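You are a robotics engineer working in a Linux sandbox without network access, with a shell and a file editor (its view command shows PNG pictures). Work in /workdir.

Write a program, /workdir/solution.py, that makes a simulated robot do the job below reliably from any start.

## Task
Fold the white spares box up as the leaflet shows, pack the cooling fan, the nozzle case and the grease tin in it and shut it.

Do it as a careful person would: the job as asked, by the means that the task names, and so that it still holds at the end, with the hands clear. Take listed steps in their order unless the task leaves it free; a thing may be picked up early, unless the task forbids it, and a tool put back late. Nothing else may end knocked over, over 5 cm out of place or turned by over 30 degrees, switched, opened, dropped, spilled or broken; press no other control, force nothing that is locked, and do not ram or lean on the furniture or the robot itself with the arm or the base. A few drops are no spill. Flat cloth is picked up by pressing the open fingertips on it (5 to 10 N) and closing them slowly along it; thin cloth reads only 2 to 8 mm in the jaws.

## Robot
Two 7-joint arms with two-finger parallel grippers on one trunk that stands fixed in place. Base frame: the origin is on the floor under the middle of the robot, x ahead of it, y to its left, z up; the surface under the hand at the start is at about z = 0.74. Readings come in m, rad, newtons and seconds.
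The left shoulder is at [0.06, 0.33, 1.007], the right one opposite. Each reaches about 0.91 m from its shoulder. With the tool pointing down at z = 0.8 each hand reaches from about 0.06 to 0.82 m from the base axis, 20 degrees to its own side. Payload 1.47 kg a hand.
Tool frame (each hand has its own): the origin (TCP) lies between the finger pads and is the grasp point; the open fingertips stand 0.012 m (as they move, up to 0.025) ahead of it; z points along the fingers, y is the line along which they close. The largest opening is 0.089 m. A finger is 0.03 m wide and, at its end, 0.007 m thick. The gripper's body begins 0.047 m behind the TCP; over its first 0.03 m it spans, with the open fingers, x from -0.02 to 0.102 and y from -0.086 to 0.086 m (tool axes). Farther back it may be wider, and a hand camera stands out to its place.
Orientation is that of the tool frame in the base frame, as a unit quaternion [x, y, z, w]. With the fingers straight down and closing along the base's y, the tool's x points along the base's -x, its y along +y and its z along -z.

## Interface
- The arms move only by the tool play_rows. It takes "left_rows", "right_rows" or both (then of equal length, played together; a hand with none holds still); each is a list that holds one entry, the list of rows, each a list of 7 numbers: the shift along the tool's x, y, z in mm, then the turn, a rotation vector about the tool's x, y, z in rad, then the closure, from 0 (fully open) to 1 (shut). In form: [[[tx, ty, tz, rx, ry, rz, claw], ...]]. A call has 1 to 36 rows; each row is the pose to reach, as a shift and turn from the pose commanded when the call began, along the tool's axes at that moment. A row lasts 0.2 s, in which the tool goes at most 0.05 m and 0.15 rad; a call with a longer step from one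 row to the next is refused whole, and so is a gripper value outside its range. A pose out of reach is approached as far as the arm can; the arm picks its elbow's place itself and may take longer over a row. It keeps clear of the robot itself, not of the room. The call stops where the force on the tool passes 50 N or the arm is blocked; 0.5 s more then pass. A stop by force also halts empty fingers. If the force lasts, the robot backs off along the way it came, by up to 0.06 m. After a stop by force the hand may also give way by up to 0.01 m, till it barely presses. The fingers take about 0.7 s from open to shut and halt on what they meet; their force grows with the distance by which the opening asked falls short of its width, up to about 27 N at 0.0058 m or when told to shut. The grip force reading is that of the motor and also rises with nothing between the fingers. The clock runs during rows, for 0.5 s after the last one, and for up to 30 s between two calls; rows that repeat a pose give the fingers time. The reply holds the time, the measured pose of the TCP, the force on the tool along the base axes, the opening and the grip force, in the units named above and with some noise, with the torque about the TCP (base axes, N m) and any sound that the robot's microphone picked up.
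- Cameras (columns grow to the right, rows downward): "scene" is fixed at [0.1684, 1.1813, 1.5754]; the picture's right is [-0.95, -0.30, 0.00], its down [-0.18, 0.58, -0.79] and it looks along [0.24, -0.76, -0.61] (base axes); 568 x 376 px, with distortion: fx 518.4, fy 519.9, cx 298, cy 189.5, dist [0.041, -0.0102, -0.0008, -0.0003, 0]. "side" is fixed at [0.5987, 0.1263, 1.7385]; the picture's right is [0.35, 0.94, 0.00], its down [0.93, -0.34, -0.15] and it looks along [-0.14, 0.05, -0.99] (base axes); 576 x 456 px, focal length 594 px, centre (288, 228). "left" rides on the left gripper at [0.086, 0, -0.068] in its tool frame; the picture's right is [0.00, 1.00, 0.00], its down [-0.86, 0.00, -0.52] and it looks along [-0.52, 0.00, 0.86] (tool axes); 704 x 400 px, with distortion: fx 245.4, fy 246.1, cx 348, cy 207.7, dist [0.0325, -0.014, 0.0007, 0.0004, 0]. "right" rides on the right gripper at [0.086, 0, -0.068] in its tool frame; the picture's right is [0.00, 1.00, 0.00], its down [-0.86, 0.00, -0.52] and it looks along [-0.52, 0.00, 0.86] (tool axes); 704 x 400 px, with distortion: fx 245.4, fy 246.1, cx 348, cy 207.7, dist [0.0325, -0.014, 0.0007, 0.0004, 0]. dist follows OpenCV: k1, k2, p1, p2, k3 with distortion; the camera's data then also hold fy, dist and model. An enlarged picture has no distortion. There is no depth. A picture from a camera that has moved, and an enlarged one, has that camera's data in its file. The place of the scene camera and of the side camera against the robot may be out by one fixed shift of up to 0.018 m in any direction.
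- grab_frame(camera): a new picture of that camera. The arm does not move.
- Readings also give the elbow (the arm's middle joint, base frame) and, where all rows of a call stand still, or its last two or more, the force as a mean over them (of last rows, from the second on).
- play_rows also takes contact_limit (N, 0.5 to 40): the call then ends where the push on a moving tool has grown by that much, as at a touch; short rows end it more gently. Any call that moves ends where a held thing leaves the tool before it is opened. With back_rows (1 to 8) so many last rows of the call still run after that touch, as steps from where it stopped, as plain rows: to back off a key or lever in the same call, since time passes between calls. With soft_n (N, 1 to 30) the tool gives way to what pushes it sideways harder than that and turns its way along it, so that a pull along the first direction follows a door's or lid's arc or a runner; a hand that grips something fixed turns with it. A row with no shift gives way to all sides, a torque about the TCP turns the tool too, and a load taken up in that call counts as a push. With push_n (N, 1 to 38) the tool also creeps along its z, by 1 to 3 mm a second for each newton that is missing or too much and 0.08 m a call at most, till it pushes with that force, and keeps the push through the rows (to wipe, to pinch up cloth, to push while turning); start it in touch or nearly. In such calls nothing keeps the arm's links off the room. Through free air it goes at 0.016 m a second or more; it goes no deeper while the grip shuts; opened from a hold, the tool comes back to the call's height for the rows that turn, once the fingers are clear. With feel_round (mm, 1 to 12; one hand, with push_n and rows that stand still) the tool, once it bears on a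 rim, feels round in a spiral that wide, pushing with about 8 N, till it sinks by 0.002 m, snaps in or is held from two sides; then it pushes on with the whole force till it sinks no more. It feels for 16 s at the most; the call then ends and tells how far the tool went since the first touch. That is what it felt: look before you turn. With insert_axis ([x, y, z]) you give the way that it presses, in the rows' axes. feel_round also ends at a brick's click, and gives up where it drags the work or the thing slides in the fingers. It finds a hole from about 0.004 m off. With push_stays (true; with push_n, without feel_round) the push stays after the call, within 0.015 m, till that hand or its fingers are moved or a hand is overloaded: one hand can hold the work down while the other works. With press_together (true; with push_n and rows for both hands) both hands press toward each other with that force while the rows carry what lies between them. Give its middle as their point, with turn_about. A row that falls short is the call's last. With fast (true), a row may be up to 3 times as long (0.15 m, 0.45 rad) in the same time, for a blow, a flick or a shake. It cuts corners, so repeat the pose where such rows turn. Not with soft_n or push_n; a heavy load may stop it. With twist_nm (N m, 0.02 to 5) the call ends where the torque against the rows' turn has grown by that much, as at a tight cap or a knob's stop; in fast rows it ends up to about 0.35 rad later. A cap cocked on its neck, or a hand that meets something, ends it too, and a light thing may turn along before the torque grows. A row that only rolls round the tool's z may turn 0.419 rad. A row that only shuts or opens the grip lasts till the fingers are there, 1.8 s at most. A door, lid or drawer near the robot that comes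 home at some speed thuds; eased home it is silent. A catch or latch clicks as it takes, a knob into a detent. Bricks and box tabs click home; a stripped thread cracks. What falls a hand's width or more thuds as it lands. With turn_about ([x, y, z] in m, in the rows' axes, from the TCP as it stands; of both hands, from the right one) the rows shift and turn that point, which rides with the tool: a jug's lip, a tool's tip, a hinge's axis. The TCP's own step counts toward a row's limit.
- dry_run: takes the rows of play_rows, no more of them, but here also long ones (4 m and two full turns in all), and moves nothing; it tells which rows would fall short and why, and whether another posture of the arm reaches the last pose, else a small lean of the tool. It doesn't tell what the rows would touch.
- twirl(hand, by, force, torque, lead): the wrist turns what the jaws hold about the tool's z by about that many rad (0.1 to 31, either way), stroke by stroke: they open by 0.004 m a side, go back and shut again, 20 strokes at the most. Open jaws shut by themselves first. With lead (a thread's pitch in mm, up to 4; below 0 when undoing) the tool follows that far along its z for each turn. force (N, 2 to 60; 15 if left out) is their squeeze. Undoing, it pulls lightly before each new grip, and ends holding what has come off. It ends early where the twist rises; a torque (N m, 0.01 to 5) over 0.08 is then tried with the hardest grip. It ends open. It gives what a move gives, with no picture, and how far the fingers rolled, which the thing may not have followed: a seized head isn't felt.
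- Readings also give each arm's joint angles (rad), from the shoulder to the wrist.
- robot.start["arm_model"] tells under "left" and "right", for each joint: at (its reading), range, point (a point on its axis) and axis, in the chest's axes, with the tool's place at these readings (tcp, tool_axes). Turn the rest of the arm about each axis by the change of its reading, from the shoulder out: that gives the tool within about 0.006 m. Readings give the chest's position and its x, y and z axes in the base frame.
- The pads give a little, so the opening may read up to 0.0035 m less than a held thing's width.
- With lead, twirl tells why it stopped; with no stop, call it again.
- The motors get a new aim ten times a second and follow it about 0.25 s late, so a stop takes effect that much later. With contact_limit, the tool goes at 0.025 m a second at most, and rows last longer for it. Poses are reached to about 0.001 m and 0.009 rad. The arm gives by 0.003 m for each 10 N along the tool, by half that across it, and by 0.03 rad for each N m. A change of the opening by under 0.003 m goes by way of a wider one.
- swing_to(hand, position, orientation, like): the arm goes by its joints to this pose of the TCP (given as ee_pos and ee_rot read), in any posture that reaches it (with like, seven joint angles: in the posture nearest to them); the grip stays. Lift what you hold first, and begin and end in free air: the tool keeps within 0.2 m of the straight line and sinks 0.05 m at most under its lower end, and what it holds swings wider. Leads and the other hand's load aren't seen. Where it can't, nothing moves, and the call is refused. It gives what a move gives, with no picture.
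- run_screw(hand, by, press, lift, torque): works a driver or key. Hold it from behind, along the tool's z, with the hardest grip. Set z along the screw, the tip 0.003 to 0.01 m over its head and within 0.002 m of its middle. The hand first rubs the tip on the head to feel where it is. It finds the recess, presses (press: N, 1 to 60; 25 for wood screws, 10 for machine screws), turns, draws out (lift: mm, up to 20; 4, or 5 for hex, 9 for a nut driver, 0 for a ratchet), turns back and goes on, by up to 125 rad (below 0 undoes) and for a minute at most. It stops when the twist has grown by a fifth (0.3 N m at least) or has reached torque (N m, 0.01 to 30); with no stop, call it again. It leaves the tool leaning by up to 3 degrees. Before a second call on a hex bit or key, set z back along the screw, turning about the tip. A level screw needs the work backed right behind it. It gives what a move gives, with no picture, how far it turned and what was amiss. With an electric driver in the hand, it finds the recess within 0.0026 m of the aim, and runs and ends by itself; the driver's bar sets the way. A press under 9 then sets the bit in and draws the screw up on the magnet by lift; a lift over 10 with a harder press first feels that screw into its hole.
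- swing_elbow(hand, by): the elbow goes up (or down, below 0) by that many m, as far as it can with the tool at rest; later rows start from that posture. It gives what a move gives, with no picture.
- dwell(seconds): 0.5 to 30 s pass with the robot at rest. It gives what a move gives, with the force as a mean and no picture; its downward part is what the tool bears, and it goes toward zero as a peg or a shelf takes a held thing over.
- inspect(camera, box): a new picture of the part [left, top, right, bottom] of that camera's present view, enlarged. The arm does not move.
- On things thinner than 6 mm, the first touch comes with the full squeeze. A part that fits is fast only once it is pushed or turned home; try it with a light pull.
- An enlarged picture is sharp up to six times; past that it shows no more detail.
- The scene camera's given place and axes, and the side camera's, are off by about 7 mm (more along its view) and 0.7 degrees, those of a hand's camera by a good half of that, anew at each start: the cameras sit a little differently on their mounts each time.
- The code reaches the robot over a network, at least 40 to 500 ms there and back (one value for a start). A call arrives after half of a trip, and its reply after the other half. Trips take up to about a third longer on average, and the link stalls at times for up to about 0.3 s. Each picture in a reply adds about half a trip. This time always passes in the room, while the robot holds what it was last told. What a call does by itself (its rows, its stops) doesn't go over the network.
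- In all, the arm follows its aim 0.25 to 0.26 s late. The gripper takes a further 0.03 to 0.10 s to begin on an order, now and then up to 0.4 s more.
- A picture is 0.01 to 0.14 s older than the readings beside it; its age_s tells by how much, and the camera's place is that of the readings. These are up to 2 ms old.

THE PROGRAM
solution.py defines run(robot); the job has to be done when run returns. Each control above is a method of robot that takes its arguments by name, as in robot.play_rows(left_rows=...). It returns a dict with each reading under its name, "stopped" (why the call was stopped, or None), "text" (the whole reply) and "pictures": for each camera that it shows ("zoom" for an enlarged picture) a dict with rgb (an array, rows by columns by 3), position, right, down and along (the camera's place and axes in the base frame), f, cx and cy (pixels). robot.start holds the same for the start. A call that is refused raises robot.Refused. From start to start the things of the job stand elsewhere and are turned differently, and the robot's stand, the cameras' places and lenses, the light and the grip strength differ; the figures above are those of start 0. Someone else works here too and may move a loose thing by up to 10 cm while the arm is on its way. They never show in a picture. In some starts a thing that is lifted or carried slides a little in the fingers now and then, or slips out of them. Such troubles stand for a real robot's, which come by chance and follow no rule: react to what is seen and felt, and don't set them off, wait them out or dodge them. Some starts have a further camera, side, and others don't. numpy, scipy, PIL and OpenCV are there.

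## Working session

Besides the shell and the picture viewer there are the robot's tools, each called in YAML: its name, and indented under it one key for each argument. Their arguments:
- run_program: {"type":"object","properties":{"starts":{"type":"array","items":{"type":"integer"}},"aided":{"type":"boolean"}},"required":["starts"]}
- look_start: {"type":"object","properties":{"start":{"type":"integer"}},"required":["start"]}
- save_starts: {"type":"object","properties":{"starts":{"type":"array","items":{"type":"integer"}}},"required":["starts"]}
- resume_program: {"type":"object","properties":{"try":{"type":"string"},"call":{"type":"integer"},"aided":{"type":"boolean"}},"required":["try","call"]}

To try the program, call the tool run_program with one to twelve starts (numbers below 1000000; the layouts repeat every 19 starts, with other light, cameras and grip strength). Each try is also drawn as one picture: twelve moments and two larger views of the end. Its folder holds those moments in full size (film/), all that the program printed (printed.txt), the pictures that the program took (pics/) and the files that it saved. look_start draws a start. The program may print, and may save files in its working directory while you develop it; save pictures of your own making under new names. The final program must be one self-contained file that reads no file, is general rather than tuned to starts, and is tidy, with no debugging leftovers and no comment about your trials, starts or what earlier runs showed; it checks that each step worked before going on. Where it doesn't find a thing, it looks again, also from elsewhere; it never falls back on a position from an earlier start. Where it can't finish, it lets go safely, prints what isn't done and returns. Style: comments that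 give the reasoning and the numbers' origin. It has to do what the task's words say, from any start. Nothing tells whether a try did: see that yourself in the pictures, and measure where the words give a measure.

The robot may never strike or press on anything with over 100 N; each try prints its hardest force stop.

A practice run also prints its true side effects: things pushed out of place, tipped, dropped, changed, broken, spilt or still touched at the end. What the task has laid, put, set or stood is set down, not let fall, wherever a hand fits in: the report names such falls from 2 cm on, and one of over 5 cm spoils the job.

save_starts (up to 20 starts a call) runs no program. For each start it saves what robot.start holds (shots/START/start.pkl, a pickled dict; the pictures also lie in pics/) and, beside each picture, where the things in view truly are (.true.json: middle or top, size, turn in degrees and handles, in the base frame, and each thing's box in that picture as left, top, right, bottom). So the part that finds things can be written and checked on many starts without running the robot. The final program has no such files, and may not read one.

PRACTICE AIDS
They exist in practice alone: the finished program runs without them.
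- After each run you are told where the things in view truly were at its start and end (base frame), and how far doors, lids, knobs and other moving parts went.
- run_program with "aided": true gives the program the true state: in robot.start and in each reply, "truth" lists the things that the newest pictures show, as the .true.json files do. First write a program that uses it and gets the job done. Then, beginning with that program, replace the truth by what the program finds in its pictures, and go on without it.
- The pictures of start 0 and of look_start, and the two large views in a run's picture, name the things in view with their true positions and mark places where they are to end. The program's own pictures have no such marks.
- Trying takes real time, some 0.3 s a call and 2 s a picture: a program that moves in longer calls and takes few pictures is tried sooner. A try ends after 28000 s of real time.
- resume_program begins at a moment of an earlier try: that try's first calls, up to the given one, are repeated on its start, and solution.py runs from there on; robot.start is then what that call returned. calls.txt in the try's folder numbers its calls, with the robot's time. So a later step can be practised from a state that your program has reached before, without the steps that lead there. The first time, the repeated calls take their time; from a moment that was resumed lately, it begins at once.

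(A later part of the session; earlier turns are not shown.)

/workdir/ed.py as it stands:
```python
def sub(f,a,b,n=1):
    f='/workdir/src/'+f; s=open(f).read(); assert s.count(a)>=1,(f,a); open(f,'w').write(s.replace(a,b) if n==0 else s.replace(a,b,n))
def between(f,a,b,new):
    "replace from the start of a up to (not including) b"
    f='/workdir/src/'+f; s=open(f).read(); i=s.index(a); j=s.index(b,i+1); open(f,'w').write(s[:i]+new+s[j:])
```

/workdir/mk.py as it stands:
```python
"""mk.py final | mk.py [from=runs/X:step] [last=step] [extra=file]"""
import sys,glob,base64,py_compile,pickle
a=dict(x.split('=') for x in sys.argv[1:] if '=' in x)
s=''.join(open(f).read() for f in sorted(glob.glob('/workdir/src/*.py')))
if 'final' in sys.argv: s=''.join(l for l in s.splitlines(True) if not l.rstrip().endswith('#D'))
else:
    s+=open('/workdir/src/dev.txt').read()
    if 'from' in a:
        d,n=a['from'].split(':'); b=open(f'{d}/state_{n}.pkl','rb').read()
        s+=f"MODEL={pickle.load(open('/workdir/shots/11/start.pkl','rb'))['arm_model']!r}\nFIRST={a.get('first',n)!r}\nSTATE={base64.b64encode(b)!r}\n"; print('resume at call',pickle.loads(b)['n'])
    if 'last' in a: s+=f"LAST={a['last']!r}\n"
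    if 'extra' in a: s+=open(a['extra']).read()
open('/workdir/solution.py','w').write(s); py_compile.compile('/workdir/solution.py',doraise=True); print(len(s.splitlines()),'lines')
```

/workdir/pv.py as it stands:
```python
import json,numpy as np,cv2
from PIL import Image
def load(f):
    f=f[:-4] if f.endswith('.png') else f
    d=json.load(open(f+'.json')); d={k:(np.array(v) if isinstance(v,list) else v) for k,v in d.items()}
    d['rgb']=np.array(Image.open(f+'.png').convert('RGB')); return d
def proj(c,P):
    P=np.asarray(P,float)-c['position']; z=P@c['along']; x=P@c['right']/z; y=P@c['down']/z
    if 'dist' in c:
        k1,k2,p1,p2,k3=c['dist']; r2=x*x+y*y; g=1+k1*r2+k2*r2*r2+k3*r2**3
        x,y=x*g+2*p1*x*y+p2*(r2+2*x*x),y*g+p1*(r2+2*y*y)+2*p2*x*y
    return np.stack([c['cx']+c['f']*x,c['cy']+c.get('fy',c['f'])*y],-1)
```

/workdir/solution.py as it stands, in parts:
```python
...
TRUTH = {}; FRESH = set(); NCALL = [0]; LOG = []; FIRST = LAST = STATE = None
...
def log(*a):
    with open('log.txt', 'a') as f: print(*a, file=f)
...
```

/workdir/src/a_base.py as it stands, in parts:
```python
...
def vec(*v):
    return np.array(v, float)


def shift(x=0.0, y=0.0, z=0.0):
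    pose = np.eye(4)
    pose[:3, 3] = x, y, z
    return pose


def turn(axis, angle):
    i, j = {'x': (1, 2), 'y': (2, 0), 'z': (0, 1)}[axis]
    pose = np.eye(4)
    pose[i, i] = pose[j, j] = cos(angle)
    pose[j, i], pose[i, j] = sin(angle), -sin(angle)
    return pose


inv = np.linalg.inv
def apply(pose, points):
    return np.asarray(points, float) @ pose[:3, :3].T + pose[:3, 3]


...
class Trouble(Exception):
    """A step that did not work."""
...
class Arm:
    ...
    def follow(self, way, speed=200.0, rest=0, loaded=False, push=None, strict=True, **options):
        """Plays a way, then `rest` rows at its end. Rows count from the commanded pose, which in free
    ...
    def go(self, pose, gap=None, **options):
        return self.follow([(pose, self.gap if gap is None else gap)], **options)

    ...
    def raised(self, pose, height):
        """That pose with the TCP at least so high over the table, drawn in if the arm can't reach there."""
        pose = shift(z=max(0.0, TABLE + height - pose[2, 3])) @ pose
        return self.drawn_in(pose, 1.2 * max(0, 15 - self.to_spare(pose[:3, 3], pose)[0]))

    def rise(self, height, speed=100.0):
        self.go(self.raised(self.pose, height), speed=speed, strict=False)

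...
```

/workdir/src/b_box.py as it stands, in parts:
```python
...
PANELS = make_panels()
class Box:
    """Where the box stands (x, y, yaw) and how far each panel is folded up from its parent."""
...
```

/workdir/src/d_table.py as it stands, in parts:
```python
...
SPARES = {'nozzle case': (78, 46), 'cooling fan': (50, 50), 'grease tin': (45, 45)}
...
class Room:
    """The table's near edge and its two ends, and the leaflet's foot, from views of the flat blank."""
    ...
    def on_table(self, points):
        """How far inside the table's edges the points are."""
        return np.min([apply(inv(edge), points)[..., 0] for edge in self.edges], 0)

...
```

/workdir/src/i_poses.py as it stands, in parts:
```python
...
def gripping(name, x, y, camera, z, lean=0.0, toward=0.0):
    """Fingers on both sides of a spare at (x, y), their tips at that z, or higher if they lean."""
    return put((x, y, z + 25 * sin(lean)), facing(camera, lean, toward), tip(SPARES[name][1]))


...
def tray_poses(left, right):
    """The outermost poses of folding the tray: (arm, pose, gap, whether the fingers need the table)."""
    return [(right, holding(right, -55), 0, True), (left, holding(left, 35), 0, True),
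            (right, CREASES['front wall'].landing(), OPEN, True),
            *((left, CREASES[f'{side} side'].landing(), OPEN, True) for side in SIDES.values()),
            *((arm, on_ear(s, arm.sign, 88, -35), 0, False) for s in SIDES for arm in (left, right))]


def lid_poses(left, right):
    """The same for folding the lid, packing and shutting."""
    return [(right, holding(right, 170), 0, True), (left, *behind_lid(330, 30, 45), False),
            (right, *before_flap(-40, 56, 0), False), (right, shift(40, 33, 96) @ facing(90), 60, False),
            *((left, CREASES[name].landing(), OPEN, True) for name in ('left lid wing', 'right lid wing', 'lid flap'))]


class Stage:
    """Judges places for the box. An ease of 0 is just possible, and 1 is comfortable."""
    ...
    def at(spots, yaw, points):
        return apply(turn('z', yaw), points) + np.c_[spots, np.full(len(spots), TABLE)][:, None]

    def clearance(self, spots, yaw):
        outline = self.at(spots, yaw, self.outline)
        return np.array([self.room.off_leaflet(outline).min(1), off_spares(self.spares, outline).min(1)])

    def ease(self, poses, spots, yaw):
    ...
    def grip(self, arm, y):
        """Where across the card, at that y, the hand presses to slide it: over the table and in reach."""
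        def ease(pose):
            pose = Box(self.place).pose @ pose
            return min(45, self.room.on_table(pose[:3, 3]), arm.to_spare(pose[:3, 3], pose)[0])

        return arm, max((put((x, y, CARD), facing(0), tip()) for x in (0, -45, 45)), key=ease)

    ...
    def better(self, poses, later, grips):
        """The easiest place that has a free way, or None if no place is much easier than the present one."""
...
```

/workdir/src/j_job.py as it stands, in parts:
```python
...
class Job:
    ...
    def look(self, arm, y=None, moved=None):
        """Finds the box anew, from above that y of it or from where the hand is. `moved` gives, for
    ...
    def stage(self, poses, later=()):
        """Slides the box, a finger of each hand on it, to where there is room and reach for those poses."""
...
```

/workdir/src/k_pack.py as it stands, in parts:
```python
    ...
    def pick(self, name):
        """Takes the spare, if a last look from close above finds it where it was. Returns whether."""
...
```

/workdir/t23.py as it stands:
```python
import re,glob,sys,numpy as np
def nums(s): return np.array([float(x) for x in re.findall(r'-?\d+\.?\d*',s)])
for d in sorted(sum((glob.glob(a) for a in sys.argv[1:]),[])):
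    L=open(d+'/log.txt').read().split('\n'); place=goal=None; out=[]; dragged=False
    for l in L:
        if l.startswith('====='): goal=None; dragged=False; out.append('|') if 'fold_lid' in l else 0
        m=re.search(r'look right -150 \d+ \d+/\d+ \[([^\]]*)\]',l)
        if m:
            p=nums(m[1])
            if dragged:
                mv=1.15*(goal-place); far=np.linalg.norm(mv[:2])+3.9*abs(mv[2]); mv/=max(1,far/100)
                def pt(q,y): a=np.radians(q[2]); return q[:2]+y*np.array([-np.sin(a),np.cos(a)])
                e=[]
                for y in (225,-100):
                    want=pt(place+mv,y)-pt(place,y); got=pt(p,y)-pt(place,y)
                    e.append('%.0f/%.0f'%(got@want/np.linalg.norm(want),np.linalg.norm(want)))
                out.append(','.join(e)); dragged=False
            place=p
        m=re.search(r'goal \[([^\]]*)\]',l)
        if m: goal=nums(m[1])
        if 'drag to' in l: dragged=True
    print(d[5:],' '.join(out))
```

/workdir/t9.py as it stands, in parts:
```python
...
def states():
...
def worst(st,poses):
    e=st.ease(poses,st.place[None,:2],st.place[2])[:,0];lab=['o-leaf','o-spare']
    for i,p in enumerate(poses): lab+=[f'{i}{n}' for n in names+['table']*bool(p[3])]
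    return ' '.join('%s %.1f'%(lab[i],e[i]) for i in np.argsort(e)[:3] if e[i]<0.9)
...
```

```bash
cd /workdir && python - <<'E'
from ed import *
between('j_job.py','''        for arm, pose in grips:
            arm.go(self.box.pose @ shift(z=6) @ pose, speed=100, rest=1)''','''        rows = {key: rows for arm''','''        move = 1.15 * (goal - start)
        far = np.linalg.norm(move[:2]) + 3.9 * abs(move[2])  # the left finger's way; faster than 14 mm/s it judders
        move /= max(1, far / 100)
        ways = [np.linalg.norm(((Box(start + move).pose - self.box.pose) @ pose)[:3, 3]) for _, pose in grips]
        for (arm, pose), way in zip(grips, ways):  # a finger that is only the pivot would brake the turn by pressing hard
            arm.go(self.box.pose @ shift(z=6) @ pose, speed=100, rest=1)
            arm.go(arm.aim, rest=6, loaded=True, push=vec(0, 0, -3 - 8 * way / max(ways)))
        count = int(min(far, 100) / 2.8) + 1
        moves = [Box(place).pose @ inv(Box(start).pose) for place in np.linspace(start, start + move, count + 1)[1:]]
''')
E
sed -n '/def drag/,/def hold/p' src/j_job.py
cat > x_stage.py <<'E'
def fold_sides(self):
    self.stage(tray_poses(self.left, self.right), lid_poses(self.left, self.right))
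Job.fold_sides = fold_sides
E
python mk.py last=fold_sides extra=x_stage.py
```

```text
    def drag(self, goal, grips):
        """The fingers hold the card little better than the table does, so it follows them only
        about two thirds of the way, and they go a little beyond the goal."""
        for arm, pose in grips:
            arm.perch(self.box.pose @ pose, 0)
            arm.go(self.box.pose @ shift(z=90) @ pose)
        start = self.box.place
        self.look(self.right)
        if np.abs(self.box.place - start).max() > 10:
            return
        move = 1.15 * (goal - start)
        far = np.linalg.norm(move[:2]) + 3.9 * abs(move[2])  # the left finger's way; faster than 14 mm/s it judders
        move /= max(1, far / 100)
        ways = [np.linalg.norm(((Box(start + move).pose - self.box.pose) @ pose)[:3, 3]) for _, pose in grips]
        for (arm, pose), way in zip(grips, ways):  # a finger that is only the pivot would brake the turn by pressing hard
            arm.go(self.box.pose @ shift(z=6) @ pose, speed=100, rest=1)
            arm.go(arm.aim, rest=6, loaded=True, push=vec(0, 0, -3 - 8 * way / max(ways)))
        count = int(min(far, 100) / 2.8) + 1
        moves = [Box(place).pose @ inv(Box(start).pose) for place in np.linspace(start, start + move, count + 1)[1:]]
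        rows = {key: rows for arm, _ in grips for key, rows in arm.rows([(step @ arm.aim, 0.0) for step in moves]).items()}
        self.rig.call('play_rows', **rows, contact_limit=28)
        dev(self, 'drag to', self.left.force, self.right.force)  #D
        self.box.place = start + 0.6 * move

    def hold(self, arm, y, force, other_y):
1683 lines
```

run_program:
  starts: [19,32,37,23]
  aided: true

```text
start 19: the program ran to its end; ended at 225 s after 90 calls; force stops 0; side effects: none; picture: runs/058_start19/film.png
truly, at the start (base frame, m): white spares box middle [0.535, 0.269, 0.741], turned 14.0 degrees; cooling fan middle [0.458, 0.011, 0.75], turned 165.0 degrees; white spares box inside top [0.534, 0.271, 0.743], turned 14.0 degrees; nozzle case middle [0.419, -0.096, 0.75], turned 26.0 degrees; grease tin middle [0.587, -0.072, 0.75], turned -88.0 degrees; white spares box left side middle [0.422, 0.242, 0.741], turned to 0.0 degrees (shut 90.0, open 0.0); white spares box left back ear middle [0.397, 0.345, 0.741], turned to 0.0 degrees (shut 90.0, open 0.0); white spares box left front ear middle [0.447, 0.137, 0.741], turned to -0.0 degrees (shut 90.0, open 0.0); white spares box back wall middle [0.51, 0.372, 0.741], turned to -0.0 degrees (shut 90.0, open 0.0); white spares box front wall middle [0.56, 0.166, 0.741], turned to -0.0 degrees (shut 90.0, open 0.0); white spares box inner wall middle [0.573, 0.112, 0.741], turned to 0.0 degrees (shut 90.0, open 0.0); white spares box left lid wing middle [0.382, 0.449, 0.741], turned to 0.0 degrees (shut 90.0, open 0.0); white spares box wall top middle [0.566, 0.139, 0.741], turned to -0.0 degrees (shut 90.0, open 0.0); white spares box lid middle [0.486, 0.47, 0.741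], turned to 0.0 degrees (shut 90.0, open 0.0); white spares box right side middle [0.648, 0.296, 0.741], turned to 0.0 degrees (shut 90.0, open 0.0); white spares box right back ear middle [0.623, 0.399, 0.741], turned to 0.0 degrees (shut 90.0, open 0.0)
truly, at the end (base frame, m): white spares box middle [0.466, 0.256, 0.742], turned -13.0 degrees; cooling fan middle [0.458, 0.011, 0.75], turned 165.0 degrees; white spares box inside top [0.466, 0.257, 0.743], turned -13.0 degrees; nozzle case middle [0.419, -0.096, 0.75], turned 26.0 degrees; grease tin middle [0.587, -0.072, 0.75], turned -88.0 degrees; white spares box left lid wing middle [0.409, 0.484, 0.742], turned to 0.1 degrees (shut 90.0, open 0.0); white spares box left back ear middle [0.376, 0.384, 0.742], turned to -0.0 degrees (shut 90.0, open 0.0); white spares box left side middle [0.352, 0.281, 0.742], turned to 0.0 degrees (shut 90.0, open 0.0); white spares box lid middle [0.512, 0.458, 0.741], turned to 0.0 degrees (shut 90.0, open 0.0); white spares box back wall middle [0.489, 0.359, 0.742], turned to -0.0 degrees (shut 90.0, open 0.0); white spares box lid flap middle [0.533, 0.552, 0.742], turned to 0.1 degrees (shut 90.0, open 0.0)
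truly, parts that move: white spares box left side turns from 90 (shut) to 0 (open) degrees: 0 at the start, 0 to 0 on the way, 0 at the end; white spares box left back ear turns from 90 (shut) to 0 (open) degrees: 0 at the start, 0 to 0 on the way, -0 at the end; white spares box left front ear turns from 90 (shut) to 0 (open) degrees: -0 at the start, -0 to -0 on the way, 0 at the end; white spares box back wall turns from 90 (shut) to 0 (open) degrees: -0 at the start, -0.1 to -0 on the way, -0 at the end; white spares box front wall turns from 90 (shut) to 0 (open) degrees: -0 at the start, -0 to -0 on the way, -0 at the end; white spares box inner wall turns from 90 (shut) to 0 (open) degrees: 0 at the start, 0 to 0 on the way, 0 at the end; white spares box left lid wing turns from 90 (shut) to 0 (open) degrees: 0 at the start, 0 to 0.1 on the way, 0.1 at the end; white spares box wall top turns from 90 (shut) to 0 (open) degrees: -0 at the start, -0 to 0.1 on the way, 0.1 at the end
The box is folded, packed and shut.

start 32: the program ran to its end; ended at 200 s after 75 calls; force stops 0; side effects: none; picture: runs/058_start32/film.png
truly, at the start (base frame, m): white spares box middle [0.37, 0.273, 0.741], turned -36.0 degrees; cooling fan middle [0.278, -0.05, 0.75], turned -24.0 degrees; white spares box inside top [0.371, 0.274, 0.743], turned -36.0 degrees; nozzle case middle [0.529, -0.1, 0.75], turned 139.0 degrees; grease tin middle [0.415, -0.005, 0.75], turned 0.0 degrees; white spares box right side middle [0.465, 0.205, 0.741], turned to 0.0 degrees (shut 90.0, open 0.0); white spares box front wall middle [0.308, 0.186, 0.741], turned to -0.0 degrees (shut 90.0, open 0.0); white spares box back wall middle [0.432, 0.359,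 0.741], turned to -0.0 degrees (shut 90.0, open 0.0); white spares box left side middle [0.276, 0.34, 0.741], turned to 0.0 degrees (shut 90.0, open 0.0); white spares box wall top middle [0.292, 0.164, 0.741], turned to -0.0 degrees (shut 90.0, open 0.0); white spares box right front ear middle [0.402, 0.118, 0.741], turned to -0.0 degrees (shut 90.0, open 0.0); white spares box right back ear middle [0.526, 0.291, 0.741], turned to 0.0 degrees (shut 90.0, open 0.0); white spares box inner wall middle [0.276, 0.141, 0.741], turned to 0.0 degrees (shut 90.0, open 0.0); white spares box left front ear middle [0.213, 0.253, 0.741], turned to -0.0 degrees (shut 90.0, open 0.0); white spares box left back ear middle [0.338, 0.426, 0.741], turned to 0.0 degrees (shut 90.0, open 0.0); white spares box lid middle [0.491, 0.441, 0.741], turned to 0.0 degrees (shut 90.0, open 0.0)
truly, at the end (base frame, m): white spares box middle [0.446, 0.246, 0.742], turned -12.0 degrees; cooling fan middle [0.278, -0.05, 0.75], turned -24.0 degrees; white spares box inside top [0.447, 0.247, 0.743], turned -12.0 degrees; nozzle case middle [0.529, -0.1, 0.75], turned 139.0 degrees; grease tin middle [0.415, -0.005, 0.75], turned 0.0 degrees; white spares box left lid wing middle [0.386, 0.473, 0.742], turned to 0.1 degrees (shut 90.0, open 0.0); white spares box left back ear middle [0.354, 0.373, 0.742], turned to -0.0 degrees (shut 90.0, open 0.0); white spares box lid middle [0.489, 0.449, 0.741], turned to 0.0 degrees (shut 90.0, open 0.0); white spares box back wall middle [0.468, 0.35, 0.742], turned to -0.0 degrees (shut 90.0, open 0.0); white spares box left side middle [0.333, 0.27, 0.742], turned to 0.0 degrees (shut 90.0, open 0.0); white spares box lid flap middle [0.508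, 0.543, 0.742], turned to 0.1 degrees (shut 90.0, open 0.0); white spares box right lid wing middle [0.593, 0.43, 0.742], turned to 0.1 degrees (shut 90.0, open 0.0)
truly, parts that move: white spares box right side turns from 90 (shut) to 0 (open) degrees: 0 at the start, 0 to 0 on the way, 0 at the end; white spares box front wall turns from 90 (shut) to 0 (open) degrees: -0 at the start, -0 to -0 on the way, 0 at the end; white spares box back wall turns from 90 (shut) to 0 (open) degrees: -0 at the start, -0.1 to -0 on the way, -0 at the end; white spares box left side turns from 90 (shut) to 0 (open) degrees: 0 at the start, 0 to 0 on the way, 0 at the end; white spares box wall top turns from 90 (shut) to 0 (open) degrees: -0 at the start, -0 to 0.2 on the way, 0.2 at the end; white spares box right front ear turns from 90 (shut) to 0 (open) degrees: -0 at the start, -0 to 0.1 on the way, 0.1 at the end; white spares box right back ear turns from 90 (shut) to 0 (open) degrees: 0 at the start, 0 to 0 on the way, -0 at the end; white spares box inner wall turns from 90 (shut) to 0 (open) degrees: 0 at the start, 0 to 0 on the way, 0 at the end
The box is folded, packed and shut.

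start 37: the program ran to its end; ended at 107 s after 41 calls; force stops 0; side effects: none; picture: runs/058_start37/film.png
truly, at the start (base frame, m): white spares box middle [0.49, 0.075, 0.741], turned 5.0 degrees; cooling fan middle [0.449, -0.176, 0.75], turned -64.0 degrees; white spares box inside top [0.489, 0.077, 0.743], turned 5.0 degrees; nozzle case middle [0.738, -0.045, 0.75], turned -94.0 degrees; grease tin middle [0.668, -0.093, 0.75], turned -166.0 degrees; white spares box back wall middle [0.481, 0.181, 0.741], turned to -0.0 degrees (shut 90.0, open 0.0); white spares box left back ear middle [0.365, 0.171, 0.741], turned to 0.0 degrees (shut 90.0, open 0.0); white spares box left side middle [0.374, 0.066, 0.741], turned to 0.0 degrees (shut 90.0, open 0.0); white spares box inner wall middle [0.503, -0.086, 0.741], turned to -0.0 degrees (shut 90.0, open 0.0); white spares box left front ear middle [0.383, -0.041, 0.741], turned to -0.0 degrees (shut 90.0, open 0.0); white spares box wall top middle [0.5, -0.058, 0.741], turned to -0.0 degrees (shut 90.0, open 0.0); white spares box lid middle [0.473, 0.282, 0.741], turned to 0.0 degrees (shut 90.0, open 0.0); white spares box left lid wing middle [0.367, 0.277, 0.741], turned to 0.0 degrees (shut 90.0, open 0.0); white spares box front wall middle [0.498, -0.03, 0.741], turned to -0.0 degrees (shut 90.0, open 0.0); white spares box right back ear middle [0.597, 0.19, 0.741], turned to 0.0 degrees (shut 90.0, open 0.0); white spares box right side middle [0.605, 0.085, 0.741], turned to 0.0 degrees (shut 90.0, open 0.0)
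truly, at the end (base frame, m): white spares box middle [0.509, 0.076, 0.742], turned -7.0 degrees; cooling fan middle [0.449, -0.176, 0.75], turned -64.0 degrees; white spares box inside top [0.509, 0.078, 0.743], turned -7.0 degrees; nozzle case middle [0.738, -0.045, 0.75], turned -94.0 degrees; grease tin middle [0.668, -0.093, 0.75], turned -166.0 degrees; white spares box left lid wing middle [0.428, 0.298, 0.742], turned to 0.1 degrees (shut 90.0, open 0.0); white spares box lid flap middle [0.545, 0.378, 0.742], turned to 0.1 degrees (shut 90.0, open 0.0)
truly, parts that move: white spares box back wall turns from 90 (shut) to 0 (open) degrees: -0 at the start, -0 to -0 on the way, -0 at the end; white spares box left back ear turns from 90 (shut) to 0 (open) degrees: 0 at the start, 0 to 0 on the way, 0 at the end; white spares box left side turns from 90 (shut) to 0 (open) degrees: 0 at the start, 0 to 0 on the way, 0 at the end; white spares box inner wall turns from 90 (shut) to 0 (open) degrees: -0 at the start, -0 to -0 on the way, 0 at the end; white spares box left front ear turns from 90 (shut) to 0 (open) degrees: -0 at the start, -0 to -0 on the way, 0 at the end; white spares box wall top turns from 90 (shut) to 0 (open) degrees: -0 at the start, -0 to 0.2 on the way, 0.2 at the end; white spares box lid turns from 90 (shut) to 0 (open) degrees: 0 at the start, 0 to 0 on the way, 0 at the end; white spares box left lid wing turns from 90 (shut) to 0 (open) degrees: 0 at the start, 0 to 0.1 on the way, 0.1 at the end
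The box is folded, packed and shut.

start 23: the program ran to its end; ended at 154 s after 58 calls; force stops 0; side effects: none; picture: runs/058_start23/film.png
truly, at the start (base frame, m): white spares box middle [0.469, 0.116, 0.741], turned 38.0 degrees; cooling fan middle [0.387, -0.103, 0.75], turned -36.0 degrees; white spares box inside top [0.468, 0.118, 0.743], turned 38.0 degrees; nozzle case middle [0.515, -0.176, 0.75], turned -35.0 degrees; grease tin middle [0.638, -0.088, 0.75], turned 43.0 degrees; white spares box right back ear middle [0.495, 0.271, 0.741], turned to 0.0 degrees (shut 90.0, open 0.0); white spares box back wall middle [0.403, 0.2, 0.741], turned to -0.0 degrees (shut 90.0, open 0.0); white spares box right side middle [0.56, 0.188, 0.741], turned to -0.0 degrees (shut 90.0, open 0.0); white spares box right lid wing middle [0.422, 0.347, 0.741], turned to 0.0 degrees (shut 90.0, open 0.0); white spares box lid middle [0.341, 0.279, 0.741], turned to -0.0 degrees (shut 90.0, open 0.0); white spares box left front ear middle [0.444, -0.04, 0.741], turned to -0.0 degrees (shut 90.0, open 0.0); white spares box right front ear middle [0.627, 0.104, 0.741], turned to -0.0 degrees (shut 90.0, open 0.0); white spares box left back ear middle [0.312, 0.127, 0.741], turned to 0.0 degrees (shut 90.0, open 0.0); white spares box front wall middle [0.535, 0.033, 0.741], turned to -0.0 degrees (shut 90.0, open 0.0); white spares box left side middle [0.378, 0.044, 0.741], turned to 0.0 degrees (shut 90.0, open 0.0); white spares box left lid wing middle [0.256, 0.216, 0.741], turned to 0.0 degrees (shut 90.0, open 0.0)
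truly, at the end (base frame, m): white spares box middle [0.482, 0.131, 0.742], turned 8.0 degrees; cooling fan middle [0.387, -0.103, 0.75], turned -36.0 degrees; white spares box inside top [0.482, 0.132, 0.743], turned 8.0 degrees; nozzle case middle [0.515, -0.176, 0.75], turned -35.0 degrees; grease tin middle [0.638, -0.088, 0.75], turned 43.0 degrees; white spares box lid flap middle [0.442, 0.432, 0.742], turned to 0.1 degrees (shut 90.0, open 0.0); white spares box left lid wing middle [0.349, 0.325, 0.742], turned to 0.2 degrees (shut 90.0, open 0.0); white spares box lid middle [0.455, 0.336, 0.741], turned to 0.0 degrees (shut 90.0, open 0.0); white spares box left back ear middle [0.353, 0.22, 0.742], turned to 0.0 degrees (shut 90.0, open 0.0); white spares box right lid wing middle [0.559, 0.353, 0.742], turned to 0.2 degrees (shut 90.0, open 0.0); white spares box back wall middle [0.468, 0.236, 0.742], turned to -0.0 degrees (shut 90.0, open 0.0)
truly, parts that move: white spares box right back ear turns from 90 (shut) to 0 (open) degrees: 0 at the start, 0 to 0 on the way, 0 at the end; white spares box back wall turns from 90 (shut) to 0 (open) degrees: -0 at the start, -0 to -0 on the way, -0 at the end; white spares box right side turns from 90 (shut) to 0 (open) degrees: -0 at the start, -0 to -0 on the way, 0 at the end; white spares box right lid wing turns from 90 (shut) to 0 (open) degrees: 0 at the start, 0 to 0.2 on the way, 0.2 at the end; white spares box lid turns from 90 (shut) to 0 (open) degrees: -0 at the start, -0 to -0 on the way, 0 at the end; white spares box left front ear turns from 90 (shut) to 0 (open) degrees: -0 at the start, -0 to -0 on the way, 0 at the end; white spares box right front ear turns from 90 (shut) to 0 (open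) degrees: -0 at the start, -0 to -0 on the way, 0 at the end; white spares box left back ear turns from 90 (shut) to 0 (open) degrees: 0 at the start, 0 to 0 on the way, 0 at the end
The box is folded, packed and shut.
```

```bash
cd /workdir && python t23.py 'runs/058*'; grep -h "drag to" runs/058*/log.txt | cut -c1-80
```

```text
058_start19 14/18,36/67 12/18,32/68 15/24,39/68 3/4,10/26
058_start23 73/98,20/34 65/86,17/38
058_start32 6/13,44/69 6/15,47/68 6/17,31/46
058_start37 64/100,0/8
32 t80 drag to [-2.5  0.5  8.2] [ 4.5 -1.7 10.2] 
48 t120 drag to [-2.5  1.4  5.1] [ 4.4 -1.3  7.9] 
64 t160 drag to [-2.4  2.6  7. ] [ 4.6 -1.8 11.5] 
80 t197 drag to [-2.1 -0.3  5.3] [ 3.4 -1.2  7.7] 
32 t88 drag to [-4.2  0.3 10.2] [1.2 0.7 6.1] 
48 t133 drag to [-4.5  1.  11.2] [ 1.3 -1.1  7. ] 
33 t91 drag to [-0.1 -0.5  6.5] [-5.6  1.   9.8] 
49 t134 drag to [3.2 0.5 5.1] [-5.5  0.1 12.7] 
65 t173 drag to [ 1.9 -0.2  5.3] [-4.9  1.9  8.7] 
31 t87 drag to [-4.8  0.9 11.2] [2.7 1.  4.6] 
```

```bash
cd /workdir && cat t9.py; ls; nproc; for d in runs/057_start*/ runs/056_start*/; do echo -n "$d "; grep -E "=====|ease" $d/log.txt | grep -B1 -E "fold_ears|raise_back" | grep ease | sed -E 's/.*ease ([-0-9.]+).*/\1/' | tr '\n' ' '; echo; done
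```

```text
exec(open('lib.py').read()); import sys,os
def states():
    if not os.path.exists('v/rooms.pkl'): pickle.dump({},open('v/rooms.pkl','wb'))
    out=pickle.load(open('v/rooms.pkl','rb'))
    for d in sorted(glob.glob('runs/04[5-9]_*')+glob.glob('runs/0[5-9]*')):
        k=int(d.split('start')[1])%19
        if k in out: continue
        if d.startswith('runs/045'):
            views,eyes,fs=survey(d);box=Box((480,150,0));search(box,views,320,np.arange(-180,180,3));fit(box,views,{},tuple(eyes.values()));room=Room(views,box)
            out[k]=(box.place,room.__dict__,find_spares(views,room,(500,-30),390))
        elif os.path.exists(d+'/state_fold_sides.pkl'):
            s=pickle.load(open(d+'/state_fold_sides.pkl','rb'));out[k]=(s['box'][0],s['room'],s['spares'])
    pickle.dump(out,open('v/rooms.pkl','wb'));return out
names=['far','near','roll','leaf','spare']
def worst(st,poses):
    e=st.ease(poses,st.place[None,:2],st.place[2])[:,0];lab=['o-leaf','o-spare']
    for i,p in enumerate(poses): lab+=[f'{i}{n}' for n in names+['table']*bool(p[3])]
    return ' '.join('%s %.1f'%(lab[i],e[i]) for i in np.argsort(e)[:3] if e[i]<0.9)
for k,(place,rd,spares) in sorted(states().items()):
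    if len(sys.argv)>1 and str(k) not in sys.argv: continue
    room=Room.__new__(Room);room.__dict__=rd;box=Box(place);s=f'{k} {place} n{len(spares)}';t=time.time()
    for locked,(poses,later) in enumerate(((tray_poses(L,Rr),lid_poses(L,Rr)),(lid_poses(L,Rr),()))):
        if locked: box.angle.update({n:90. for n in PANELS if 'side' in n or 'ear' in n or n in('front wall','wall top','inner wall')})
        st=Stage(box,room,spares);grips=st.grip(L,225),st.grip(Rr,-45 if locked else -100)
        g=Stage(box,room,spares).better(poses,later,grips)
        if g is not None: box.place=g
        s+=f' -> {g} [{worst(Stage(box,room,spares),poses)}]'
    print(s,'%.0fs'%(time.time()-t),flush=True)
__pycache__
e1.py
ed.py
kin.py
lg.sh
lib.py
lib0.py
lib1.py
mk.py
mk.sh
mont.py
old
ov.py
pics
pv.py
runs
shots
solution.py
src
start0
t1.py
t10.py
t11.py
t12.py
t13.py
t14.py
t15.py
t16.py
t17.py
t18.py
t19.py
t2.py
t20.py
t21.py
t22.py
t23.py
t3.py
t4.py
t5.py
t6.py
t7.py
t8.py
t9.py
truth_dump.py
v
x_drag.txt
x_stage.py
2
runs/057_start19/ 0.15 0.21 
runs/057_start20/ 0.68 0.65 
runs/057_start21/ 0.11 0.5 
runs/057_start23/ 0.72 0.84 
runs/057_start24/ 0.79 1.43 
runs/057_start25/ 0.46 0.92 
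runs/057_start27/ 0.86 0.98 
runs/057_start28/ 0.4 0.27 
runs/057_start31/ 1.1 0.52 
runs/057_start32/ 0.45 0.83 
runs/057_start34/ 0.23 0.65 
runs/057_start37/ 0.72 0.79 
runs/056_start15/ 0.18 0.64 
runs/056_start22/ 0.56 1.17 
runs/056_start26/ 0.49 0.9 
runs/056_start29/ 0.8 0.48 
runs/056_start30/ 0.88 0.48 
runs/056_start33/ 0.42 0.9 
runs/056_start35/ 0.37 0.44 
runs/056_start36/ 0.95 0.58 
```

```bash
cd /workdir && cat lib.py; python - <<'E'
exec(open('lib.py').read())
exec(open('t9.py').read().split("names=[")[0].split('\n',1)[1])
for k,(place,rd,spares) in sorted(states().items()):
    room=Room.__new__(Room);room.__dict__=rd;box=Box(place)
    near=room.edges[0]; h=np.degrees(np.arctan2(near[1,0],near[0,0]))
    T=inv(near); 
    st=Stage(box,room,spares); out=st.at(place[None,:2],place[2],st.outline)[0]
    lh=np.degrees(np.arctan2(room.leaflet[1,0],room.leaflet[0,0]))
    lm=apply(room.leaflet,(0,room.leaflet_ends.mean(),0))
    ends=[apply(inv(e),(*place[:2],740))[0] for e in room.edges[1:]]
    print(k,'head %.0f dist %.0f'%(h,-apply(T,(0,0,740))[0]),'box',apply(T,(*place[:2],740))[:2].round(),'%.0f'%(place[2]-h),'ends',np.round(ends),'leaf',apply(T,lm)[:2].round(),'%.0f'%(lh-h),'clear',st.clearance(place[None,:2],place[2])[:,0].round(),'ontab %.0f'%room.on_table(out).min(),[apply(T,(*s[:2],740))[:2].round().astype(int).tolist() for s in spares.values()])
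E
```

```text
import glob,json,time
exec(''.join(open(f).read() for f in sorted(glob.glob('/workdir/src/[a-i]_*.py'))))
from pv import load
np.set_printoptions(precision=1,suppress=True,linewidth=200)
def survey(d,eyes=None):
    eyes=eyes or {'left':Eye(),'right':Eye()}
    fs=[f for f in sorted(glob.glob(d+'/pics/*.png')) if '000_' not in f and ('left' in f or 'right' in f)][:6]
    return [View(load(f),eyes[f.split('_')[-1][:-4]]) for f in fs],eyes,fs
def overlay(box,view,f,k=2):
    im=cv2.undistort(load(f)['rgb'],view.lens,load(f)['dist'])[...,::-1]
    im=cv2.resize(im,None,fx=k,fy=k,interpolation=cv2.INTER_CUBIC)
    p,m,px,n=outline_in(box,view,list(PANELS)); o=edge_offsets(view,px,n,2)
    for q,e in zip(px,o): cv2.circle(im,tuple(np.int32(((q+.5)*k-.5)*16)),16,(0,255,0) if abs(e)<1 else (0,0,255),-1,cv2.LINE_AA,4)
    return im
def fine(T):
    "box place from all pivots and centres of flat panels"
    ref={'back wall':(0,81.5,0,106.25),'lid':(0,131,0,207.5),'front wall':(0,-81.5,0,-106.25),'wall top':(0,-131,0,-134.25),'left side':(-91.5,0,-116.25,0),'right side':(91.5,0,116.25,0),'lid flap':(0,284,0,304.7)}
    A=[(0,0)];B=[T['']['centre'][:2]]
    for n,r in ref.items():
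        if n in T and abs(T[n]['now'])<1: A+=[r[:2],r[2:]];B+=[T[n]['pivot'][:2],T[n]['centre'][:2]]
    A=np.array(A);B=np.array(B)*1000;a=A-A.mean(0);b=B-B.mean(0)
    y=np.degrees(np.arctan2(np.sum(a[:,0]*b[:,1]-a[:,1]*b[:,0]),np.sum(a*b))) if len(A)>3 else T['']['yaw']
    return np.r_[B.mean(0)-turn('z',y)[:2,:2]@A.mean(0),y]

import pickle
class R0: last={'arm_model':pickle.load(open('/workdir/shots/11/start.pkl','rb'))['arm_model'],'left_ee_pos':[0,0,0],'left_ee_rot':[0,1,0,0],'right_ee_pos':[0,0,0],'right_ee_rot':[0,1,0,0]}
L,Rr=Arm(R0,'left'),Arm(R0,'right')
def toolpose(v): 
    c=shift(86,0,-68); c[:3,:3]=np.array([[0,1,0],[-0.857,0,-0.515],[-0.515,0,0.857]]).T; return v.nominal@inv(c)Traceback (most recent call last):
  File "<stdin>", line 3, in <module>
  File "<string>", line 2, in states
NameError: name 'os' is not defined. Did you mean: 'cos'? Or did you forget to import 'os'?
```

```bash
cd /workdir && cat > t24.py <<'E'
exec(open('t9.py').read().split("for k,(place,rd,spares)")[0])
if __name__=='__main__':
  for k,(place,rd,spares) in sorted(states().items()):
    room=Room.__new__(Room);room.__dict__=rd;box=Box(place)
    near=room.edges[0]; h=np.degrees(np.arctan2(near[1,0],near[0,0]))
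    T=inv(near); 
    st=Stage(box,room,spares); out=st.at(place[None,:2],place[2],st.outline)[0]
    lh=np.degrees(np.arctan2(room.leaflet[1,0],room.leaflet[0,0]))
    lm=apply(room.leaflet,(0,room.leaflet_ends.mean(),0))
    ends=[apply(inv(e),(*place[:2],740))[0] for e in room.edges[1:]]
    print(k,'head %.0f dist %.0f'%(h,-apply(T,(0,0,740))[0]),'box',apply(T,(*place[:2],740))[:2].round(),'%.0f'%(place[2]-h),'ends',np.round(ends),'leaf',apply(T,lm)[:2].round(),'%.0f'%(lh-h),'clear',st.clearance(place[None,:2],place[2])[:,0].round(),'ontab %.0f'%room.on_table(out).min(),[apply(T,(*s[:2],740))[:2].round().astype(int).tolist() for s in spares.values()])
E
python t24.py
```

```text
0 head 0 dist 298 box [238. 270.] 14 ends [448. 499.] leaf [426. 245.] 2 clear [25. 43.] ontab 54 [[121, -95], [160, 11], [288, -71]]
1 head 0 dist 246 box [169. 173.] -18 ends [403. 541.] leaf [430. 236.] 20 clear [ 5. 53.] ontab 0 [[153, -119], [349, -62], [50, -166]]
2 head 0 dist 200 box [206. 212.] 21 ends [439. 506.] leaf [405. 258.] -10 clear [ 5. 70.] ontab -3 [[313, -135], [43, -20], [134, -70]]
3 head 0 dist 298 box [237.  33.] 8 ends [312. 634.] leaf [430. 246.] 2 clear [46. 23.] ontab 75 [[109, -177], [280, -220], [430, -106]]
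4 head 0 dist 298 box [172. 113.] 38 ends [395. 551.] leaf [446.  69.] 1 clear [78. 37.] ontab -86 [[215, -181], [88, -108], [340, -93]]
5 head 0 dist 346 box [222. -21.] -1 ends [358. 585.] leaf [384. 183.] 2 clear [23. 46.] ontab 80 [[345, -260], [39, -234], [112, -285]]
6 head 0 dist 198 box [211. 209.] 7 ends [437. 508.] leaf [447. 125.] -8 clear [71. 45.] ontab 53 [[194, -54], [70, -102], [362, -118]]
7 head 0 dist 198 box [161. 105.] -20 ends [433. 510.] leaf [444. 203.] -14 clear [88. 45.] ontab -10 [[266, -194], [129, -164], [356, -104]]
8 head 0 dist 248 box [199. -36.] 2 ends [344. 601.] leaf [384. 127.] 8 clear [47. 27.] ontab 55 [[200, -292], [109, -279], [383, -300]]
9 head 0 dist 198 box [189. 179.] -4 ends [408. 538.] leaf [446. 177.] 4 clear [85. 44.] ontab 42 [[249, -121], [133, -143], [325, -42]]
10 head 0 dist 298 box [184. 190.] -12 ends [375. 570.] leaf [396. 189.] -2 clear [37. 30.] ontab 24 [[305, -117], [66, -39], [201, -97]]
11 head 0 dist 200 box [223.   8.] 0 ends [286. 658.] leaf [412. 142.] 0 clear [44.  9.] ontab 81 [[115, -221], [247, -221], [421, -158]]
12 head 0 dist 198 box [284. 216.] -1 ends [444. 503.] leaf [474. 176.] 2 clear [ 40. 115.] ontab 142 [[113, -88], [86, -171], [328, -127]]
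13 head 0 dist 198 box [174. 268.] -36 ends [502. 444.] leaf [452. 236.] -5 clear [33. 68.] ontab -12 [[330, -105], [79, -54], [216, -9]]
14 head 0 dist 198 box [265. 121.] -5 ends [351. 593.] leaf [450. 303.] -9 clear [11. 41.] ontab 117 [[303, -157], [77, -71], [161, -155]]
15 head 0 dist 198 box [157. 132.] -4 ends [363. 583.] leaf [380. 291.] 8 clear [55. 66.] ontab 10 [[306, -105], [106, -163], [388, 30]]
16 head 0 dist 198 box [173. 205.] 16 ends [437. 509.] leaf [407. 247.] 14 clear [83. 63.] ontab -20 [[96, -164], [51, -45]]
17 head 0 dist 246 box [154.  60.] 17 ends [389. 554.] leaf [444. 129.] 8 clear [126.   0.] ontab -42 [[297, -163], [187, -257], [64, -129]]
18 head 0 dist 346 box [145.  71.] 4 ends [305. 640.] leaf [454. 311.] -7 clear [110.  25.] ontab -1 [[392, -52], [102, -181], [321, -100]]
```

```bash
cd /workdir && cat > t25.py <<'E'
exec(open('t9.py').read().split("for k,(place,rd,spares)")[0])
S=states()
def layout(seed):
    rng=np.random.default_rng(seed);U=rng.uniform
    place0,rd,spares0=S[seed%19]
    while True:
        room=Room.__new__(Room);room.__dict__=dict(rd);dist=-apply(inv(room.edges[0]),(0,0,740))[0]
        lm=apply(room.leaflet,(0,room.leaflet_ends.mean(),0))
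        room.leaflet=shift(dist+U(380,470),lm[1]+U(-70,70),740)@turn('z',U(-18,18));room.leaflet_ends=room.leaflet_ends-room.leaflet_ends.mean()
        place=vec(dist+np.clip(place0[0]-dist+U(-40,40),145,290),place0[1]+U(-30,30),U(-38,38))
        spares={n:vec(dist+np.clip(s[0]-dist+U(-50,50),40,430),s[1]+U(-40,40),U(0,180)) for n,s in spares0.items()}
        if Stage(Box(place),room,spares).clearance(place[None,:2],place[2]).min()>4: return place,room,spares
def plan(seed):
    place,room,spares=layout(seed);box=Box(place);s=f'{seed} {place}';es=[]
    for locked,(poses,later) in enumerate(((tray_poses(L,Rr),lid_poses(L,Rr)),(lid_poses(L,Rr),()))):
        if locked: box.angle.update({n:90. for n in PANELS if 'side' in n or 'ear' in n or n in('front wall','wall top','inner wall')})
        for hop in range(3):
            st=Stage(box,room,spares);grips=st.grip(L,225),st.grip(Rr,-45 if locked else -100)
            g=st.better(poses,later,grips)
            if g is None: break
            box.place=g
        st=Stage(box,room,spares);es.append(st.ease(poses,box.place[None,:2],box.place[2]).min())
        s+=f' -> {hop} {box.place} [{worst(st,poses)}]'
    return es,s
if __name__=='__main__':
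    from multiprocessing import Pool
    t=time.time();R=Pool(2).map(plan,range(int(sys.argv[1]),int(sys.argv[2])));E=np.array([r[0] for r in R])
    for e,s in R:
        if min(e)<0.0: print(s)
    print(time.time()-t,[(th,(E<th).sum(0)) for th in (-0.4,-0.2,0,0.2)])
E
OMP_NUM_THREADS=1 timeout 560 python t25.py 0 114
```

```text
(no output)
```

```bash
cd /workdir && pkill -f t25.py; export OMP_NUM_THREADS=1 OPENBLAS_NUM_THREADS=1; timeout 200 python - <<'E'
import sys
__name__='x'
exec(open('t25.py').read())
for s in (0,1,2):
    t=time.time();layout(s);print('layout',time.time()-t,flush=True);print(plan(s),time.time()-t,flush=True)
E
```

```text
layout 0.004144906997680664
([np.float64(0.24602900285008644), np.float64(0.8797500172647119)], '0 [497.4 288.5  31.4] -> 1 [450. 266. -27.] [6roll 0.2 3table 0.9] -> 1 [386. 154. -18.] [2roll 0.9]') 22.404923677444458
layout 0.003382444381713867
([np.float64(0.9972786164737483), np.float64(0.8441974100887409)], '1 [390.7 159.2  19. ] -> 1 [450. 122.  -3.] [] -> 0 [450. 122.  -3.] [0far 0.8]') 9.413585186004639
layout 0.0017850399017333984
([np.float64(0.3858102365384771), np.float64(0.9399436101027859)], '2 [373.1 217.5  17.4] -> 1 [426. 146.  12.] [5near 0.4 4leaf 0.6 o-spare 0.7] -> 1 [466. -14.  12.] []') 17.160298585891724
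```

```bash
cd /workdir && sed -i 's/R=Pool(2).map(plan,range(int(sys.argv\[1\]),int(sys.argv\[2\])))/R=Pool(2).map(plan,range(int(sys.argv[1]),int(sys.argv[2])),1)/' t25.py && OMP_NUM_THREADS=1 OPENBLAS_NUM_THREADS=1 python t25.py 0 114 > v/t25.txt 2>&1; cat v/t25.txt
```

```text
Still running in the background as job /tmp/bash_jobs.1000/452dac7c7025 (pid 9187).
```

```bash
cd /workdir && cat v/t25.txt
```

```text
802.8993372917175 [(-0.4, array([0, 0])), (-0.2, array([0, 0])), (0, array([0, 0])), (0.2, array([5, 2]))]
```

```bash
cd /workdir && cat > x_drop.py <<'E'
DROPS = {'nozzle case': (-55, -20), 'cooling fan': (5, -12), 'grease tin': (60, -12)}
def pack(self):
    arm = self.right
    for name, (x, d) in DROPS.items():
        self.look(arm, -120)
        while not self.pick(name): pass
        goal = self.box.pose @ gripping(name, x, -77 + d, 90, 72)
        up = arm.raised(arm.pose, 100)
        arm.follow([up, *arm.between(up, goal), goal])
        arm.go(arm.aim, arm.width + 6, rest=3); arm.rise(130)
    self.look(arm, -120)
    for n in SPARES: log(n, TRUTH[n])
    raise Trouble('test')
Job.pack = pack
E
python mk.py from=runs/056_start30:pack extra=x_drop.py
```

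```text
resume at call 261
1696 lines
```

resume_program:
  try: "056_start30"
  call: 261
  aided: true

```text
start 30: the program ran to its end; ended at 846 s after 48 calls; force stops 0; side effects: order fan was dropped, not set down; order grease was dropped, not set down; cooling fan was let fall 5 cm into its place; grease tin was let fall 5 cm into its place; picture: runs/059_start30/film.png
truly, at the start (base frame, m): white spares box middle [0.421, 0.008, 0.741], turned 1.0 degrees; cooling fan middle [0.449, -0.218, 0.75], turned 128.0 degrees; white spares box inside top [0.421, 0.01, 0.743], turned 1.0 degrees; nozzle case middle [0.314, -0.221, 0.75], turned -115.0 degrees; grease tin middle [0.62, -0.158, 0.75], turned -40.0 degrees; white spares box inner wall middle [0.423, -0.154, 0.741], turned to 0.0 degrees (shut 90.0, open 0.0); white spares box wall top middle [0.423, -0.126, 0.741], turned to -0.0 degrees (shut 90.0, open 0.0); white spares box back wall middle [0.42, 0.114, 0.741], turned to -0.0 degrees (shut 90.0, open 0.0); white spares box left side middle [0.305, 0.007, 0.741], turned to 0.0 degrees (shut 90.0, open 0.0); white spares box front wall middle [0.423, -0.098, 0.741], turned to -0.0 degrees (shut 90.0, open 0.0); white spares box left back ear middle [0.304, 0.113, 0.741], turned to 0.0 degrees (shut 90.0, open 0.0); white spares box left front ear middle [0.307, -0.101, 0.741], turned to -0.0 degrees (shut 90.0, open 0.0); white spares box right side middle [0.538, 0.009, 0.741], turned to 0.0 degrees (shut 90.0, open 0.0); white spares box right front ear middle [0.539, -0.098, 0.741], turned to -0.0 degrees (shut 90.0, open 0.0); white spares box right back ear middle [0.536, 0.115, 0.741], turned to 0.0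 degrees (shut 90.0, open 0.0); white spares box lid middle [0.419, 0.215, 0.741], turned to 0.0 degrees (shut 90.0, open 0.0)
truly, at the end (base frame, m): white spares box middle [0.405, 0.029, 0.741], turned -3.0 degrees; cooling fan middle [0.458, -0.148, 0.75], turned -124.0 degrees; white spares box inside top [0.405, 0.031, 0.743], turned -3.0 degrees; nozzle case middle [0.362, -0.099, 0.75], turned -91.0 degrees; grease tin middle [0.517, -0.09, 0.75], turned -103.0 degrees; white spares box lid flap middle [0.417, 0.258, 0.893], turned to 64.7 degrees (shut 90.0, open 0.0); white spares box left lid wing middle [0.329, 0.2, 0.84], turned to 97.4 degrees (shut 90.0, open 0.0); white spares box lid middle [0.414, 0.205, 0.824], turned to -0.4 degrees (shut 90.0, open 0.0); white spares box right lid wing middle [0.498, 0.191, 0.84], turned to 99.1 degrees (shut 90.0, open 0.0)
truly, parts that move: white spares box inner wall turns from 90 (shut) to 0 (open) degrees: 0 at the start, 0 to 109.5 on the way, 90 at the end; white spares box wall top turns from 90 (shut) to 0 (open) degrees: -0 at the start, -0 to 98.5 on the way, 89.2 at the end; white spares box back wall turns from 90 (shut) to 0 (open) degrees: -0 at the start, -0.1 to 90.7 on the way, 41.3 at the end; white spares box left side turns from 90 (shut) to 0 (open) degrees: 0 at the start, 0 to 150.2 on the way, 90.1 at the end; white spares box front wall turns from 90 (shut) to 0 (open) degrees: -0 at the start, -0 to 91 on the way, 89.4 at the end; white spares box left back ear turns from 90 (shut) to 0 (open) degrees: 0 at the start, -42.9 to 161.6 on the way, 96.3 at the end; white spares box left front ear turns from 90 (shut) to 0 (open) degrees: -0 at the start, -42.9 to 166.7 on the way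, 89.6 at the end; white spares box right side turns from 90 (shut) to 0 (open) degrees: 0 at the start, 0 to 146.1 on the way, 89.2 at the end
Stopped, as test. Not done: packing the spares, shutting the lid.
```

```bash
cd /workdir && tail -5 runs/059_start30/log.txt | cut -c1-300; ls runs/059_start30/pics | tail -4; python - <<'E'
import cv2,glob
f=sorted(glob.glob('runs/059_start30/pics/*right.png'))[-1]
cv2.imwrite('v/a.png',cv2.resize(cv2.imread(f),None,fx=1.6,fy=1.6,interpolation=cv2.INTER_CUBIC))
E
```

```text
303 t836 look right -120 0 188/208 [406.4  28.   -2.9] err [ 1.4 -1.   0.1] fw 90/89 wt 90/89 iw 90/90 bw 34/41 lf 67/65 ls 90/90 llw 98 lfe 90/90 lbe 95/96 rs 90/89 rlw 99 rfe 90/90 rbe 95/96
nozzle case {'name': 'nozzle case', 'centre': [0.362, -0.099, 0.75], 'size': [0.078, 0.046, 0.02], 'yaw': -91.0, 'tilt': 0, 'foot_top_z': [0.74, 0.76]}
cooling fan {'name': 'cooling fan', 'centre': [0.458, -0.148, 0.75], 'size': [0.05, 0.05, 0.02], 'yaw': -124.0, 'tilt': 180, 'foot_top_z': [0.74, 0.76]}
grease tin {'name': 'grease tin', 'centre': [0.517, -0.09, 0.75], 'size': [0.045, 0.045, 0.02], 'yaw': -103.0, 'tilt': 0, 'foot_top_z': [0.74, 0.76]}
===== end call 303 t 835.7 [ 2.1  0.7 -2.8  2.2  0.2  1.6 -0.8] [ 2.4  0.6 -2.   2.1  0.6  1.3  1.8]
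339_right.json
339_right.png
349_right.json
349_right.png
```

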